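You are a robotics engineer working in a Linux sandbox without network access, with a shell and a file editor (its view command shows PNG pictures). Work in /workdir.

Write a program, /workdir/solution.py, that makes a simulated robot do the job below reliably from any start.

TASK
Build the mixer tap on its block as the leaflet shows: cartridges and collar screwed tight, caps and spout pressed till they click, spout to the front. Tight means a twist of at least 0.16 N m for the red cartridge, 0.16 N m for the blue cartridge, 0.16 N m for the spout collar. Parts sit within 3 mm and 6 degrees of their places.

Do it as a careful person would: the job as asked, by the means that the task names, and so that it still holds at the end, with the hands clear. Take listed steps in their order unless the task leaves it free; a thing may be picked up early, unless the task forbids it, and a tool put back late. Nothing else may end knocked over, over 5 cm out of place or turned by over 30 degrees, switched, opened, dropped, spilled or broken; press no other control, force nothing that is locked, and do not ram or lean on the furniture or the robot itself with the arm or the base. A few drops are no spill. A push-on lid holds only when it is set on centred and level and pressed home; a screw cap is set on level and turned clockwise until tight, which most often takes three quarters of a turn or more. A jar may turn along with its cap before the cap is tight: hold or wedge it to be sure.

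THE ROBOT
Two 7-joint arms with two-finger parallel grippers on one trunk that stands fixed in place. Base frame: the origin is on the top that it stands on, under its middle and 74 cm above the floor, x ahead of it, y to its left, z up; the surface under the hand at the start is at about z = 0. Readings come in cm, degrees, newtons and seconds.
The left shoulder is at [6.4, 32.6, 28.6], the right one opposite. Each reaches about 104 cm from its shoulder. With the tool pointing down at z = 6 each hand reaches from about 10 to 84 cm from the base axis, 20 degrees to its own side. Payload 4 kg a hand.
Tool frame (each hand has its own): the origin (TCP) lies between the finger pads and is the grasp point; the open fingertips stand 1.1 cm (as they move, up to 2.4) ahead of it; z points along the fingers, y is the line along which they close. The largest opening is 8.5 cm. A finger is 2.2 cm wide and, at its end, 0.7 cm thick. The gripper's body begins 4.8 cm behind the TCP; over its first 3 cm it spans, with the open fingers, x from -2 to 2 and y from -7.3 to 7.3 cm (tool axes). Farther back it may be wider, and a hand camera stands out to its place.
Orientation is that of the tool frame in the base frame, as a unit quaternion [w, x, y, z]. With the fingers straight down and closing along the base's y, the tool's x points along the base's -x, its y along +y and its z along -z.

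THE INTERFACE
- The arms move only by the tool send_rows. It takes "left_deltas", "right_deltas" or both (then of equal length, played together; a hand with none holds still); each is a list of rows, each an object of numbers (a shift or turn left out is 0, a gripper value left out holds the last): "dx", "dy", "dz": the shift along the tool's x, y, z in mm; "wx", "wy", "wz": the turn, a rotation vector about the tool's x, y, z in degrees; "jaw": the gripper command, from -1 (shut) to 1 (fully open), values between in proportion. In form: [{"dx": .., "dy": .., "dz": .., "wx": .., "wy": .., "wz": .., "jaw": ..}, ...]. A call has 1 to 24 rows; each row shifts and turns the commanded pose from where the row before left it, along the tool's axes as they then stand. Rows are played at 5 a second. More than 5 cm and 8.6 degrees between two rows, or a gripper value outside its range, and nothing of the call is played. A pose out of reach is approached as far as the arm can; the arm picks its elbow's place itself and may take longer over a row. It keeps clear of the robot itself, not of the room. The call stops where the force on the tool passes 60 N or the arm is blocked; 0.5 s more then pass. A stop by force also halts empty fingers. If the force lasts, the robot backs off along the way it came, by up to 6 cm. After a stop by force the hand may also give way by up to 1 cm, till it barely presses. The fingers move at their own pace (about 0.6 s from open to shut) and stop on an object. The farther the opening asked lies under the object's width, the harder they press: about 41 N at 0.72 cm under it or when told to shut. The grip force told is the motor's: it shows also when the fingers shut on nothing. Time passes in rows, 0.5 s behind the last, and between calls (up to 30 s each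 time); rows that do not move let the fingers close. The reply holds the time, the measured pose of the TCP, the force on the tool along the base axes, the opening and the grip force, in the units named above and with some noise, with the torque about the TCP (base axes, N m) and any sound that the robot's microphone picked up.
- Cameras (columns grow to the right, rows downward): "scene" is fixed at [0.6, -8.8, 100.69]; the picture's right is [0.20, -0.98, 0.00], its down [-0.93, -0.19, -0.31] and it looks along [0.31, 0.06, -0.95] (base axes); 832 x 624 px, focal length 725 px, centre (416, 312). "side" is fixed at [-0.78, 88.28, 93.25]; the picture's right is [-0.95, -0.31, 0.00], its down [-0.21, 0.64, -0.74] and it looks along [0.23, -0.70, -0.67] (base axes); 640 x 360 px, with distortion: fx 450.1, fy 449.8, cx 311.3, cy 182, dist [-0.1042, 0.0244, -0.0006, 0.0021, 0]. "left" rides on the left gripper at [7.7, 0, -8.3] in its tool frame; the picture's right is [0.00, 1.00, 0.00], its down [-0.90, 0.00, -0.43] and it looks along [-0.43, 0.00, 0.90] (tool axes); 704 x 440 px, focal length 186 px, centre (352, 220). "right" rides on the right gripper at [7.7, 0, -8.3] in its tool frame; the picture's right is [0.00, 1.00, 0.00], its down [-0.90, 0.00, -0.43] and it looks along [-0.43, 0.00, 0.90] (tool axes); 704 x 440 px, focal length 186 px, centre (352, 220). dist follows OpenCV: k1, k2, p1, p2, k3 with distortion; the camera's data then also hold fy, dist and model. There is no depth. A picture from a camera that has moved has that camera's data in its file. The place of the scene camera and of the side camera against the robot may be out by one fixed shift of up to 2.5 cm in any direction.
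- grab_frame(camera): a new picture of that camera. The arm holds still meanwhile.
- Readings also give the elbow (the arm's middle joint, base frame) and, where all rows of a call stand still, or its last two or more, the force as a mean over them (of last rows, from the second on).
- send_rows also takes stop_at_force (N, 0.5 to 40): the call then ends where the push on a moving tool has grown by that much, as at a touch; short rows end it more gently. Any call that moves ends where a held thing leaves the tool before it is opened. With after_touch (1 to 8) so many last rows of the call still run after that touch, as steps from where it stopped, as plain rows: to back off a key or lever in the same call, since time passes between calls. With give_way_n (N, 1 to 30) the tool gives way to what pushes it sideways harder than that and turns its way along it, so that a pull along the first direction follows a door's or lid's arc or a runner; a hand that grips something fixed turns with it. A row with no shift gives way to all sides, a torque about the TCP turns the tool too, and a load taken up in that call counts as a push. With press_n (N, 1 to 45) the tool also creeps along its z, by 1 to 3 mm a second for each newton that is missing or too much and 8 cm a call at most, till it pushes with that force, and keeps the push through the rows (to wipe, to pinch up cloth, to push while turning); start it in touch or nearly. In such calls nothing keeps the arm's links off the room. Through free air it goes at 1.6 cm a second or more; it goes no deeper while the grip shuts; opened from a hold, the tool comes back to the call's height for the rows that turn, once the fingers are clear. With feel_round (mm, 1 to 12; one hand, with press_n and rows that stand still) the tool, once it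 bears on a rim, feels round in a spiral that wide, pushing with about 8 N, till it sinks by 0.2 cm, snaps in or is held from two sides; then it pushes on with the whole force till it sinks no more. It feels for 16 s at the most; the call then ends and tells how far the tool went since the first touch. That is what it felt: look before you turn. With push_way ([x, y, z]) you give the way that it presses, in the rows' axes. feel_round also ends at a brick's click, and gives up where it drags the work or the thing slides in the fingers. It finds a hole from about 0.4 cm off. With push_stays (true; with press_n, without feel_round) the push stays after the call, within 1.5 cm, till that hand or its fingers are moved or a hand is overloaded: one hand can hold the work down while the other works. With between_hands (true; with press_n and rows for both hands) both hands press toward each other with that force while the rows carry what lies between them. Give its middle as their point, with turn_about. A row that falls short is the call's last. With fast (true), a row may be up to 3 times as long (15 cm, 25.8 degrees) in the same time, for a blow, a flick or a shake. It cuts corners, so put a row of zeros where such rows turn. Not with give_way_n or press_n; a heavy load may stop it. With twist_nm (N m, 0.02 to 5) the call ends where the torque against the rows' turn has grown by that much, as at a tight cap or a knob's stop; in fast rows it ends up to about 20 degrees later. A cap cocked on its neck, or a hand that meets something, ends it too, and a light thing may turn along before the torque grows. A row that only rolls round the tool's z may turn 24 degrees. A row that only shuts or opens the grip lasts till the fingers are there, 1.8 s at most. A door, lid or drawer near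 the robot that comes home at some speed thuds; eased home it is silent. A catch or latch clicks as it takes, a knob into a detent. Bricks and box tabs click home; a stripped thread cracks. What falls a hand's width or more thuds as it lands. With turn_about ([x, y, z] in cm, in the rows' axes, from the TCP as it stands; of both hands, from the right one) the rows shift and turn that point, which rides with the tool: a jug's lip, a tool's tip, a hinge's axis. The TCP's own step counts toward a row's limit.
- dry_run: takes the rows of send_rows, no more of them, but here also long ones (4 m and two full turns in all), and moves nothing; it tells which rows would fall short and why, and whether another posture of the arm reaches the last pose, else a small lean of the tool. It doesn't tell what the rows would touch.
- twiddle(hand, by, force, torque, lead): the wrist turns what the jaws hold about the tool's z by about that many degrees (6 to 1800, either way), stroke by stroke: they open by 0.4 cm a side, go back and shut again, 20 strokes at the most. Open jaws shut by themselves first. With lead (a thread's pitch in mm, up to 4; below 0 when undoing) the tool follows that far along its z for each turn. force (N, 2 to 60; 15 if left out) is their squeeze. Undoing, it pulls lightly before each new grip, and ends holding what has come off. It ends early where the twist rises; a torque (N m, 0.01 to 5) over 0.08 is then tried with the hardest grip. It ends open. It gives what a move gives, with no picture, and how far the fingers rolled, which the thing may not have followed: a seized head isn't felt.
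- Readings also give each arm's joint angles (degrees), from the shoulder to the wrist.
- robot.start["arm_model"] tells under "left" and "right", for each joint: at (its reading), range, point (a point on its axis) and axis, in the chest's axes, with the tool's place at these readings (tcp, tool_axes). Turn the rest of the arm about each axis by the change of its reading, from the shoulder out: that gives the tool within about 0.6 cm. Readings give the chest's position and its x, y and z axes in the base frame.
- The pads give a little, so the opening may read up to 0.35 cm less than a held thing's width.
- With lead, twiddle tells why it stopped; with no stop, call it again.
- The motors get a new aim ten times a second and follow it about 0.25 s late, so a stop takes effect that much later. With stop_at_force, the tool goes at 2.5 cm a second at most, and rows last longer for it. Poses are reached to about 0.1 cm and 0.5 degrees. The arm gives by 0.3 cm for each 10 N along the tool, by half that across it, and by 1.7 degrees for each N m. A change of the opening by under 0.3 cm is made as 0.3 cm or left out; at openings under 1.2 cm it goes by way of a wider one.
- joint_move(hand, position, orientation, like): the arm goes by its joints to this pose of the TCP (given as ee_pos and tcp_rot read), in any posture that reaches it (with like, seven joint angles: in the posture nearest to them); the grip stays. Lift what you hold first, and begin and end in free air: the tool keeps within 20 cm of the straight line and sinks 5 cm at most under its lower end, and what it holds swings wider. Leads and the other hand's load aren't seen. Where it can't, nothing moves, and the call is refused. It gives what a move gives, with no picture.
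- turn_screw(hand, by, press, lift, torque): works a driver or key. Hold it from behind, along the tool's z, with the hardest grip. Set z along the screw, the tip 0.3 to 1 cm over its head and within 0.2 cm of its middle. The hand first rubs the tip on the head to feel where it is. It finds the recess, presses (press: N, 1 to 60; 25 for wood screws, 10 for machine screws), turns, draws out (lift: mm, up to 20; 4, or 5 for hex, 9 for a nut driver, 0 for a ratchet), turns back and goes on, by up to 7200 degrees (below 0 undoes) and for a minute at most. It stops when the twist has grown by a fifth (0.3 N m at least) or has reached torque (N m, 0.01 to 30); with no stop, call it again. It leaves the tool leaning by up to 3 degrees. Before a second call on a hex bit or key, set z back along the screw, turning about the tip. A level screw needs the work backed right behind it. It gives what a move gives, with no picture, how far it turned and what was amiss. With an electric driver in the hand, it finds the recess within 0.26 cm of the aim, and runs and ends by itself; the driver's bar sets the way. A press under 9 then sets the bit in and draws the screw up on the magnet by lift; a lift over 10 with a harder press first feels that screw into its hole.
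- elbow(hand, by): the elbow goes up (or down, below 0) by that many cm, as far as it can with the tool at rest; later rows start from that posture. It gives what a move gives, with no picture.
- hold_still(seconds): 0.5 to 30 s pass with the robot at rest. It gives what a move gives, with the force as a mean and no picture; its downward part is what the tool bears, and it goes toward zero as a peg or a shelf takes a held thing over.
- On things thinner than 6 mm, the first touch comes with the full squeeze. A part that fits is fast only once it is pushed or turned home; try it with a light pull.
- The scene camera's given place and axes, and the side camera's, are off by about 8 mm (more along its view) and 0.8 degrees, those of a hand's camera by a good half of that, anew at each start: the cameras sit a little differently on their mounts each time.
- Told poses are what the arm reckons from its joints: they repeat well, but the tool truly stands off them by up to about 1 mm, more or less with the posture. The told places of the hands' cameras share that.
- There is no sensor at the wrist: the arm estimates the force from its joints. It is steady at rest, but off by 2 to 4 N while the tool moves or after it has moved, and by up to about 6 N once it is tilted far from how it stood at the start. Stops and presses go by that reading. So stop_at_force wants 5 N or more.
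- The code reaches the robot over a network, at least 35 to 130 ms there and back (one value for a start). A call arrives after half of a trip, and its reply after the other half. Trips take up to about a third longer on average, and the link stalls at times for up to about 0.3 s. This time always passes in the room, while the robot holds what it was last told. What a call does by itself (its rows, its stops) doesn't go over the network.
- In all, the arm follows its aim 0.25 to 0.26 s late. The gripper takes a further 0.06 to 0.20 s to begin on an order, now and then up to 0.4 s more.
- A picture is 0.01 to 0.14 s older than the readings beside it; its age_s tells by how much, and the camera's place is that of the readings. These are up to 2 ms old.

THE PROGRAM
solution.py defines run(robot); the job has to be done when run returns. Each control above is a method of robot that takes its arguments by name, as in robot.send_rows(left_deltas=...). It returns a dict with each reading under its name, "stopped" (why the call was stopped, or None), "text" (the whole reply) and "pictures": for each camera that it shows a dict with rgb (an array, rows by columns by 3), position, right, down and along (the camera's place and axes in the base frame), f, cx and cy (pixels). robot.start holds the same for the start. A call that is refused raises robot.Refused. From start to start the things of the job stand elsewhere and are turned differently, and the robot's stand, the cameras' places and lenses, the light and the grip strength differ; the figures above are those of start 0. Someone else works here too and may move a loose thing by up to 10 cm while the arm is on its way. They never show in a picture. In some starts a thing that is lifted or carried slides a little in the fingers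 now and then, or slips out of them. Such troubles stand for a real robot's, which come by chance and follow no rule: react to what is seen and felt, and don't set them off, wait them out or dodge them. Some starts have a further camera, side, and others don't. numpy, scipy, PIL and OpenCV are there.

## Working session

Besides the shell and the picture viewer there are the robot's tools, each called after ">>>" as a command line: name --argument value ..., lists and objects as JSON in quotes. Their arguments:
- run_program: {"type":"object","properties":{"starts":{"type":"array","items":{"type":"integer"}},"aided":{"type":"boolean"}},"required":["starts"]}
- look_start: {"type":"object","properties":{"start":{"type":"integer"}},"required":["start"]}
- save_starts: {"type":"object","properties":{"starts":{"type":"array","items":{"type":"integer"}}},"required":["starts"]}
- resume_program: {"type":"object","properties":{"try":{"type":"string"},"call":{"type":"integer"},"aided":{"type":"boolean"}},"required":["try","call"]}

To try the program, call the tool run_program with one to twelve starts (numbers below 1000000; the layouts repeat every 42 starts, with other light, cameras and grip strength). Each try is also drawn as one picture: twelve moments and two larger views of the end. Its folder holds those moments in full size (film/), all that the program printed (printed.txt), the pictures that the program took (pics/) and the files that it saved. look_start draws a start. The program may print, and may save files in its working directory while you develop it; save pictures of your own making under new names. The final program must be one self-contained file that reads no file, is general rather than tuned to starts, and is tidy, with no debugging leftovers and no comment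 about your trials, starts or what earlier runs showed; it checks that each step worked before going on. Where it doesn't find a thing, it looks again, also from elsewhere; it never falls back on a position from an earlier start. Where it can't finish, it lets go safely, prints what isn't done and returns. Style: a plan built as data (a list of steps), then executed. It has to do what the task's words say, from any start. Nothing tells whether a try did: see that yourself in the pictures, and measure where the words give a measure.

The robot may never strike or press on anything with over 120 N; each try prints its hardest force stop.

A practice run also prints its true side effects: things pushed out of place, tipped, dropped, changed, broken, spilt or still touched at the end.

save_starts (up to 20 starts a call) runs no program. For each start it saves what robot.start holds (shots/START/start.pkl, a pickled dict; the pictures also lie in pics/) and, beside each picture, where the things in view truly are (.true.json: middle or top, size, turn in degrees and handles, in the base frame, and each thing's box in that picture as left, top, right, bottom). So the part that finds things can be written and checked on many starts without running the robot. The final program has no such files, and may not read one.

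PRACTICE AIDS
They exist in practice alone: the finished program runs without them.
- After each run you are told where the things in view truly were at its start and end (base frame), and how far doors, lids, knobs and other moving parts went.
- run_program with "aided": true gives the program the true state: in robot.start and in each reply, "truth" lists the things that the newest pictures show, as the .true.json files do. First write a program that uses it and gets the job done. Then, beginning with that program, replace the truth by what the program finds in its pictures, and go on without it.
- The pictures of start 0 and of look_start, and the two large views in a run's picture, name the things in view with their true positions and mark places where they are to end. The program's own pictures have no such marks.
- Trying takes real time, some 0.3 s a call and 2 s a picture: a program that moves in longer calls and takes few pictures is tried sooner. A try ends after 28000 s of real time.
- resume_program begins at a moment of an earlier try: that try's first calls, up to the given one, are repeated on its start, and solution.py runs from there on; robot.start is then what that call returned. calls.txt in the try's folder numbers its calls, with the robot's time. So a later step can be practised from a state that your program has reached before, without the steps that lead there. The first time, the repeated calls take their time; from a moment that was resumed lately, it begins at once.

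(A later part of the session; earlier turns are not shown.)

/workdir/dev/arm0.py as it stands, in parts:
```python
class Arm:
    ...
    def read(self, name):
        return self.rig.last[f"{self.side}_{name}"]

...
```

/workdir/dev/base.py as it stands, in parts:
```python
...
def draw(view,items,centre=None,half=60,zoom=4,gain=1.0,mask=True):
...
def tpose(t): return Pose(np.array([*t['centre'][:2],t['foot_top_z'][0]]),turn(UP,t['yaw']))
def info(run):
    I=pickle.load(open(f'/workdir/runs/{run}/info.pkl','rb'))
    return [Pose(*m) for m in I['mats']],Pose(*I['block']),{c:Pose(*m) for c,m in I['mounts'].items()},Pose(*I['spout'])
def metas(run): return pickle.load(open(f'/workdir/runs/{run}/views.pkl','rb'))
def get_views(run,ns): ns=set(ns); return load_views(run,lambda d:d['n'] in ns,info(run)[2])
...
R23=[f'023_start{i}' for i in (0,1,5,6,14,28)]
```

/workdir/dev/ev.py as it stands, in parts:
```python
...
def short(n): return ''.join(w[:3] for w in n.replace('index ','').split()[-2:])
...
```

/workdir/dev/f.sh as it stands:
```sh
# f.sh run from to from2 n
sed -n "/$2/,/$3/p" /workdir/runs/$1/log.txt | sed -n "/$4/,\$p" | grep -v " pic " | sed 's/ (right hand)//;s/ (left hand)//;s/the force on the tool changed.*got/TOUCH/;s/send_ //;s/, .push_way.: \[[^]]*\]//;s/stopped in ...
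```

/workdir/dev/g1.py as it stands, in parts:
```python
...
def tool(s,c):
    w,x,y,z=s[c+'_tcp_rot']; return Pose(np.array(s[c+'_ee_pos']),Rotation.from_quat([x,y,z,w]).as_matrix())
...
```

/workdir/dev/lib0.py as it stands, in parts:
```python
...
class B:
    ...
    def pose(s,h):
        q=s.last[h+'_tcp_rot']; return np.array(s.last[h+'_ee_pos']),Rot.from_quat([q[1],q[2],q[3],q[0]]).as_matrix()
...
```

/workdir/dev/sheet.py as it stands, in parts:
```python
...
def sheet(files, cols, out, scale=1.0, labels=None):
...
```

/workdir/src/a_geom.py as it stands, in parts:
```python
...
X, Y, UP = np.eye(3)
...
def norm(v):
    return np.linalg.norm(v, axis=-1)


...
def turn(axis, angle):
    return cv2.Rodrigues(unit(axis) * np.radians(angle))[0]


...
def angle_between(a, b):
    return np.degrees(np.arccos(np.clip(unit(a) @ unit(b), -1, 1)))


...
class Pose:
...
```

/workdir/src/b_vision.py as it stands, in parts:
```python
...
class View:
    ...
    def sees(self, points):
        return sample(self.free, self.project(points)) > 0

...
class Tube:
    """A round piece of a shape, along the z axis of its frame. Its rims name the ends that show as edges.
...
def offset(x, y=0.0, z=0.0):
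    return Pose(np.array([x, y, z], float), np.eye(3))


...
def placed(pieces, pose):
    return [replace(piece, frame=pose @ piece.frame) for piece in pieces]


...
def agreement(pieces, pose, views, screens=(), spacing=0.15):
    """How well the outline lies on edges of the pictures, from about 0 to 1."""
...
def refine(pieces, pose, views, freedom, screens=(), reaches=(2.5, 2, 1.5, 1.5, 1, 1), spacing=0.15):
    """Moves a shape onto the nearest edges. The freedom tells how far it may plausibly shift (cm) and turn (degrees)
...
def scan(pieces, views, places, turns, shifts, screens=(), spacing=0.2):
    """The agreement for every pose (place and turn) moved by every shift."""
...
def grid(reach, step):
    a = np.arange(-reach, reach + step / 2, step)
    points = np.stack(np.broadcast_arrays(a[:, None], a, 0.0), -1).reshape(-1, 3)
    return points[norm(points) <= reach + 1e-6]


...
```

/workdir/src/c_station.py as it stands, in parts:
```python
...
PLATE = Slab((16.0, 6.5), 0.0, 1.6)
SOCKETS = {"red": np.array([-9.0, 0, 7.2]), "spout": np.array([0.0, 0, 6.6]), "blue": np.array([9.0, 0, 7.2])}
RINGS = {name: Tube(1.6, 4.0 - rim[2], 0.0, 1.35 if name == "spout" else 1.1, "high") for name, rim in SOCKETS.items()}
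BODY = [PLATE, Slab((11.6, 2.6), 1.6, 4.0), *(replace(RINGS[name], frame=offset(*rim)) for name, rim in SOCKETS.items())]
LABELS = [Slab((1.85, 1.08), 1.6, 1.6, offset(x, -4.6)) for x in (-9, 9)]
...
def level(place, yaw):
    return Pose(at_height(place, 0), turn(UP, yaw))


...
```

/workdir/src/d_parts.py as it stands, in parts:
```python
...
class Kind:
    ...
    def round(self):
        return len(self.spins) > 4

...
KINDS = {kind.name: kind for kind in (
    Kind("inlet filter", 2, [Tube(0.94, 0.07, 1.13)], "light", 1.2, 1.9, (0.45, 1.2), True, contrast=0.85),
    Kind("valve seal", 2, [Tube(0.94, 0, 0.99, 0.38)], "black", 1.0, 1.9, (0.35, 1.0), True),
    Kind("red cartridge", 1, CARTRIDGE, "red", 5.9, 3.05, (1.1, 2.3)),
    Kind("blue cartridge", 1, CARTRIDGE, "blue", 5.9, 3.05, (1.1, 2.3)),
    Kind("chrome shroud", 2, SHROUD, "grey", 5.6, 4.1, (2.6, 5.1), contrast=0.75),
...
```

```bash
cd /workdir && W=150 sh dev/f.sh 023_start5 "STEP blue index cap" "STEP spout seal" "lined up" 16;  W=150 sh dev/f.sh 023_start14 "STEP red index cap" "STEP spout seal" "lined up" 14; W=150 sh dev/f.sh 023_start6 "STEP red index cap" "STEP spout seal" "lined up" 14; W=150 sh dev/f.sh 023_start0 "STEP spout bush" "STEP spout collar" "lined up" 14; grep -h "lowered\|pressed top\|^STEP" runs/023_*/log.txt | awk '/^STEP/{s=$2" "$3} /lowered/{L[s]=L[s]" "$3} /pressed/{P[s]=P[s]" "$3} END{for(k in L) print k,L[k],"|",P[k]}'
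```

```text
  lined up; spins 33
652 r {'saf': 7} [29.87, 3.02, 14.29] F [0.5, 1.3, 2.4] o 2.09 42  7: TOUCH
653 r {'press_n': 10} [29.89, 3.02, 14.27] F [-0.6, -0.7, 10.1] o 2.09 42 
654 r {'press_n': 20} [29.89, 2.99, 14.15] F [-0.7, -3.7, 19.7] o 2.09 42  heard: snap
655 r  [29.89, 2.99, 14.15] F [2.0, 0.6, 1.8] o 2.95 0 
656 r  [29.86, 3.01, 17.34] F [2.0, -0.1, -1.7] o 2.95 0 
657 r  [29.86, 3.01, 17.32] F [1.9, -0.2, -1.7] o 1.55 0 
658 r  [29.86, 3.01, 17.32] F [1.9, -0.2, -1.6] o 1.22 0 
659 r  [29.73, 3.05, 16.33] F [1.2, 0.6, 2.3] o 1.22 0 
660 r {'saf': 7} [29.78, 3.05, 15.14] F [1.1, 0.0, 2.8] o 1.22 0  7: TOUCH
661 r {'press_n': 40} [29.89, 3.19, 15.08] F [-3.0, -6.6, 38.0] o 0.94 1 
662 r  [29.81, 3.05, 17.12] F [0.2, 0.5, -2.2] o 1.15 0 
663 r  [29.81, 3.05, 17.11] F [0.2, 0.4, -2.3] o 1.48 0 
  pressed top -0.07 False
  FITTED blue index cap [29.8, 3.0, 12.1] tilt 0 yaw 127.0 z [11.5, 12.8] socket [29.82  2.98]
STEP spout seal spout cpu 35

  lined up; spins 34
532 l {'saf': 7} [25.48, -12.26, 14.77] F [-1.8, -1.5, 1.0] o 2.08 24  6: TOUCH
533 l {'press_n': 10} [25.45, -12.24, 14.68] F [-3.4, 1.4, 9.4] o 2.08 24 
534 l {'press_n': 20} [25.44, -12.21, 14.22] F [-3.5, 4.6, 19.7] o 2.08 24 
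535 l  [25.44, -12.2, 14.22] F [-0.5, -0.9, 0.2] o 2.88 0 
536 l  [25.47, -12.25, 17.21] F [-0.4, -1.3, -0.7] o 2.88 0 
537 l  [25.46, -12.26, 17.21] F [-0.5, -1.2, -0.6] o 1.48 0 
538 l  [25.46, -12.26, 17.21] F [-0.5, -1.1, -0.5] o 1.2 0 
539 l  [25.45, -12.27, 16.09] F [-1.5, -1.9, 0.3] o 1.2 0 
540 l {'saf': 7} [25.46, -12.33, 15.28] F [-1.5, -1.6, 0.9] o 1.2 0  6: TOUCH
541 l {'press_n': 40} [25.46, -12.38, 15.05] F [-5.8, 10.0, 40.5] o 1.48 9  heard: snap
542 l  [25.39, -12.35, 15.16] F [-0.2, -2.1, 1.9] o 1.2 0  2: the held thing left the tool
TROUBLE in press_top : a move was stopped:  2: the held thing left the tool; the commanded pose is now the measured one
543 l  [25.39, -12.3, 18.12] F [-1.3, -2.2, -0.7] o 1.24 0 

  lined up; spins 33
581 r {'saf': 7} [36.47, -6.57, 14.88] F [-1.1, 0.9, 0.5] o 2.07 39  5: TOUCH
582 r {'press_n': 10} [36.51, -6.54, 14.87] F [-1.4, 0.9, 8.2] o 2.07 39 
583 r {'press_n': 20} [36.4, -6.32, 14.13] F [-2.0, 4.8, 5.2] o 2.07 39  heard: snap
584 r  [36.39, -6.33, 14.12] F [-1.1, 0.9, -0.4] o 2.96 0 
585 r  [36.39, -6.54, 17.8] F [-1.4, 1.8, -2.6] o 2.96 0 
586 r  [36.39, -6.56, 17.8] F [-1.3, 1.7, -2.4] o 1.48 0 
587 r  [36.39, -6.56, 17.8] F [-1.4, 1.7, -2.6] o 1.15 0 
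588 r  [36.43, -6.78, 16.78] F [-2.8, 1.1, -1.6] o 1.15 0 
589 r {'saf': 7} [36.47, -6.76, 15.15] F [-1.7, 0.7, 0.7] o 1.15 0  9: TOUCH
590 r {'press_n': 40} [36.38, -6.62, 15.06] F [-11.0, -4.0, 43.0] o 0.96 3 
591 r  [36.44, -6.78, 15.4] F [-0.6, 1.8, -1.1] o 1.15 0  2: the held thing left the tool
TROUBLE in press_top : a move was stopped:  2: the held thing left the tool; the commanded pose is now the measured one
592 r  [36.42, -6.8, 22.78] F [-1.0, -0.6, -2.0] o 1.15 0 

  lined up; spins 33
622 l {'saf': 7} [27.71, -12.0, 9.47] F [-1.4, 0.9, 3.5] o 2.38 39 
  lowered to 6.38 asked 6.03
623 l  [27.71, -12.0, 9.46] F [-0.7, -0.6, -2.4] o 3.24 0 
624 l  [27.7, -12.03, 13.11] F [-0.1, -0.6, 0.7] o 3.24 0 
625 l  [27.7, -12.03, 13.11] F [0.0, -0.7, 0.7] o 1.55 0 
626 l  [27.7, -12.03, 13.11] F [-0.1, -0.7, 0.7] o 1.22 0 
627 l  [27.29, -12.02, 10.7] F [-1.7, -0.8, -0.5] o 1.22 0 
628 l {'saf': 7} [27.27, -12.01, 10.3] F [-1.6, -0.7, -1.8] o 1.22 0  4: TOUCH
629 l {'press_n': 40} [27.32, -12.21, 8.99] F [-6.7, 5.6, 30.8] o 1.01 5 
630 l  [27.33, -12.02, 11.04] F [-2.4, -1.6, -3.0] o 1.15 0  2: the held thing left the tool
TROUBLE in press_top : a move was stopped:  2: the held thing left the tool; the commanded pose is now the measured one
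631 l  [27.34, -12.03, 14.04] F [-1.7, -0.4, -0.5] o 1.15 0 
632 l joint  [24.32, 59.25, 23.95] F [-1.3, -1.1, -0.6] o 1.15 0 

inlet filter  6.99 7.01 6.94 6.84 6.94 6.92 6.85 6.99 6.85 6.89 6.86 6.89 | 
spout bush  6.38 6.42 |  -0.03
chrome shroud  4.06 3.97 4.0 4.01 4.02 3.87 3.9 4.0 4.09 4.01 4.02 |  -0.1 -0.09 -0.03 -0.03 -0.03 -0.02 -0.04 -0.02 -0.06 -0.07 0.02
valve seal  7.0 6.95 7.12 6.9 6.92 7.05 7.02 7.01 7.03 7.04 6.92 7.03 | 
blue cartridge  6.78 6.74 6.77 6.71 6.7 6.77 |  -0.18 -0.12 -0.15 -0.14 -0.15 -0.15
spout seal  6.31 6.32 | 
cross handle  9.58 9.57 9.58 9.62 9.59 9.58 9.58 9.59 9.61 9.58 |  -0.03 -0.09 -0.03 -0.04 -0.04 -0.04 -0.05 -0.05 0.0 0.01
spout collar  5.84 |  0.21
red cartridge  6.93 6.75 6.75 6.75 6.75 6.76 |  -0.18 -0.11 -0.12 -0.11 -0.14 -0.06
```

```bash
cd /workdir && cat > dev/e13.py <<'E'
exec(open('/workdir/dev/ev.py').read())
from collections import defaultdict
S=defaultdict(list)
for run in sys.argv[1:] or R23:
    mats,block,_,_=info(run); D=[d for d in metas(run) if d['tag'].startswith('over')]
    for v in get_views(run,[d['n'] for d in D]):
        k=KINDS[v.meta['tag'][5:]]; c=[t for t in v.meta['truth'] if t['name']==k.name and norm(t['centre']-v.tool.p)<7]
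        if not c: continue
        t=c[0]; pose=Pose(t['centre']-k.height/2*UP,turn(UP,t['yaw'])); x,y,z=v.tool.R.T
        drops=np.arange(-2.5 if 'shr' in k.name else 0,min(k.height,3.5),.25); shifts=np.outer(np.arange(-1.2,1.21,.04),x)
        sc=scan(k.pieces,[v],pose.p-np.outer(drops,UP),np.tile(pose.R,(len(drops),1,1)),shifts,spacing=.15); k0=np.abs(drops).argmin()
        own=sc[k0,norm(shifts)<.26].max()
        name=min(SOCKETS,key=lambda s:norm((block(SOCKETS[s])-pose.p)[:2])); scr=placed(k.pieces,pose)+[p for u in v.meta['truth'] if u['name'] in KINDS and u is not t and norm(u['centre']-block.p)<17 for p in placed(KINDS[u['name']].pieces,tpose(u))]
        P=[PLATE,*BODY[2:],*LABELS]; f=refine(P,block,[v],(.2,.2,0,0,0,.3),scr+placed(BODY[1:2],block),spacing=.15); g=refine(P,block@level((1.5,1.5),3),[v],(.2,.2,0,0,0,.3),scr+placed(BODY[1:2],block),spacing=.15)
        S[k.name].append((own,sc.max()/own,agreement(P,f,[v],scr+placed(BODY[1:2],block)),agreement(P,g,[v],scr+placed(BODY[1:2],block)),norm(f.p-block.p)))
for k in S: a=np.array(S[k]); print(short(k),len(a),'own',np.percentile(a[:,0],[0,50]),'ratio',np.sort(a[:,1])[-3:],'block',np.percentile(a[:,2],[0,50]),'wrong',a[:,3].max().round(2),'shift',a[:,4].max().round(2))
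E
python3 dev/e13.py
cat > dev/e14.py <<'E'
exec(open('/workdir/dev/ev.py').read())
from collections import defaultdict
S=defaultdict(list); ims=[];Ls=[]
for run in sys.argv[1:] or R23:
    mats,block,_,_=info(run)
    for d in metas(run):
        for name in SOCKETS:
            rim=block(SOCKETS[name]); e=np.array(d['position'])-rim
            if 'tool' in d and 11<angle_between(e,UP)<24 and norm(e)<17:
                top=max([4.0]+[t['foot_top_z'][1] for t in d['truth'] if t['name'] in KINDS and norm((t['centre']-rim)[:2])<1])
                v=get_views(run,[d['n']])[0]
                if top>6.3 or not v.sees(rim+grid(1.2,.6)).all(): continue
                R=refine([RINGS[name]],offset(*rim),[v],(.3,.3,0,0,0,0),spacing=.1); scr=placed([RINGS[name]],R); r=RINGS[name].bore-.16; o=[]
                for z in (4.0,5.05,6.2):
                    P=[Tube(r,z-.01,z,0,'high')]; q=refine(P,offset(*R.p[:2]),[v],(.05,.05,0,0,0,0),scr,(1.5,1)); o.append(agreement(P,q,[v],scr))
                S[name=='spout',top].append(o); ims.append(draw(v,[],R.p,30,1.6,1.3,False)); Ls.append(f"{top}")
for k in S: print(k,*np.array(S[k])[:12])
sheet(ims[:48],12,'dev/out/a.jpg',1,Ls[:48])
E
python3 dev/e14.py
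```

```text
inlfil 13 own [0.17 0.39] ratio [1.06 1.09 1.63] block [0.49 0.57] wrong 0.09 shift 0.1
valsea 12 own [0.28 0.37] ratio [1.21 1.22 1.32] block [0.49 0.58] wrong 0.09 shift 0.13
redcar 6 own [0.27 0.34] ratio [1.01 1.03 1.08] block [0.59 0.62] wrong 0.11 shift 0.18
blucar 6 own [0.29 0.41] ratio [1.02 1.03 1.03] block [0.6  0.62] wrong 0.13 shift 0.09
chrshr 12 own [0.41 0.48] ratio [1.02 1.13 1.13] block [0.46 0.55] wrong 0.12 shift 0.18
crohan 10 own [0.22 0.26] ratio [1.07 1.08 1.09] block [0.44 0.61] wrong 0.16 shift 0.16
redcap 5 own [0.3  0.38] ratio [1. 1. 1.] block [0.62 0.71] wrong 0.11 shift 0.18
blucap 2 own [0.29 0.37] ratio [1. 1.] block [0.63 0.69] wrong 0.03 shift 0.07
sposea 2 own [0.36 0.37] ratio [1.08 1.14] block [0.57 0.59] wrong 0.07 shift 0.09
spobus 2 own [0.26 0.33] ratio [1.   1.02] block [0.59 0.6 ] wrong 0.09 shift 0.05
spocol 1 own [0.38 0.38] ratio [1.22] block [0.6 0.6] wrong 0.06 shift 0.09
(False, 4.0) [ 0.08 -0.11  0.06] [ 0.43 -0.    0.1 ] [ 0.18 -0.    0.08] [0.42 0.01 0.17] [ 0.41 -0.09  0.21] [ 0.41 -0.07  0.12] [ 0.21 -0.09  0.12] [ 0.13 -0.07  0.19] [ 0.3  -0.06  0.07] [ 0.25 -0.09  0.16] [ 0.12 -0.09  0.21] [0.41 0.1  0.17]
(True, 4.0) [0.5  0.2  0.35] [0.55 0.28 0.21] [0.52 0.31 0.35] [0.37 0.02 0.15] [0.4  0.09 0.29] [0.37 0.07 0.2 ] [0.47 0.09 0.25]
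```

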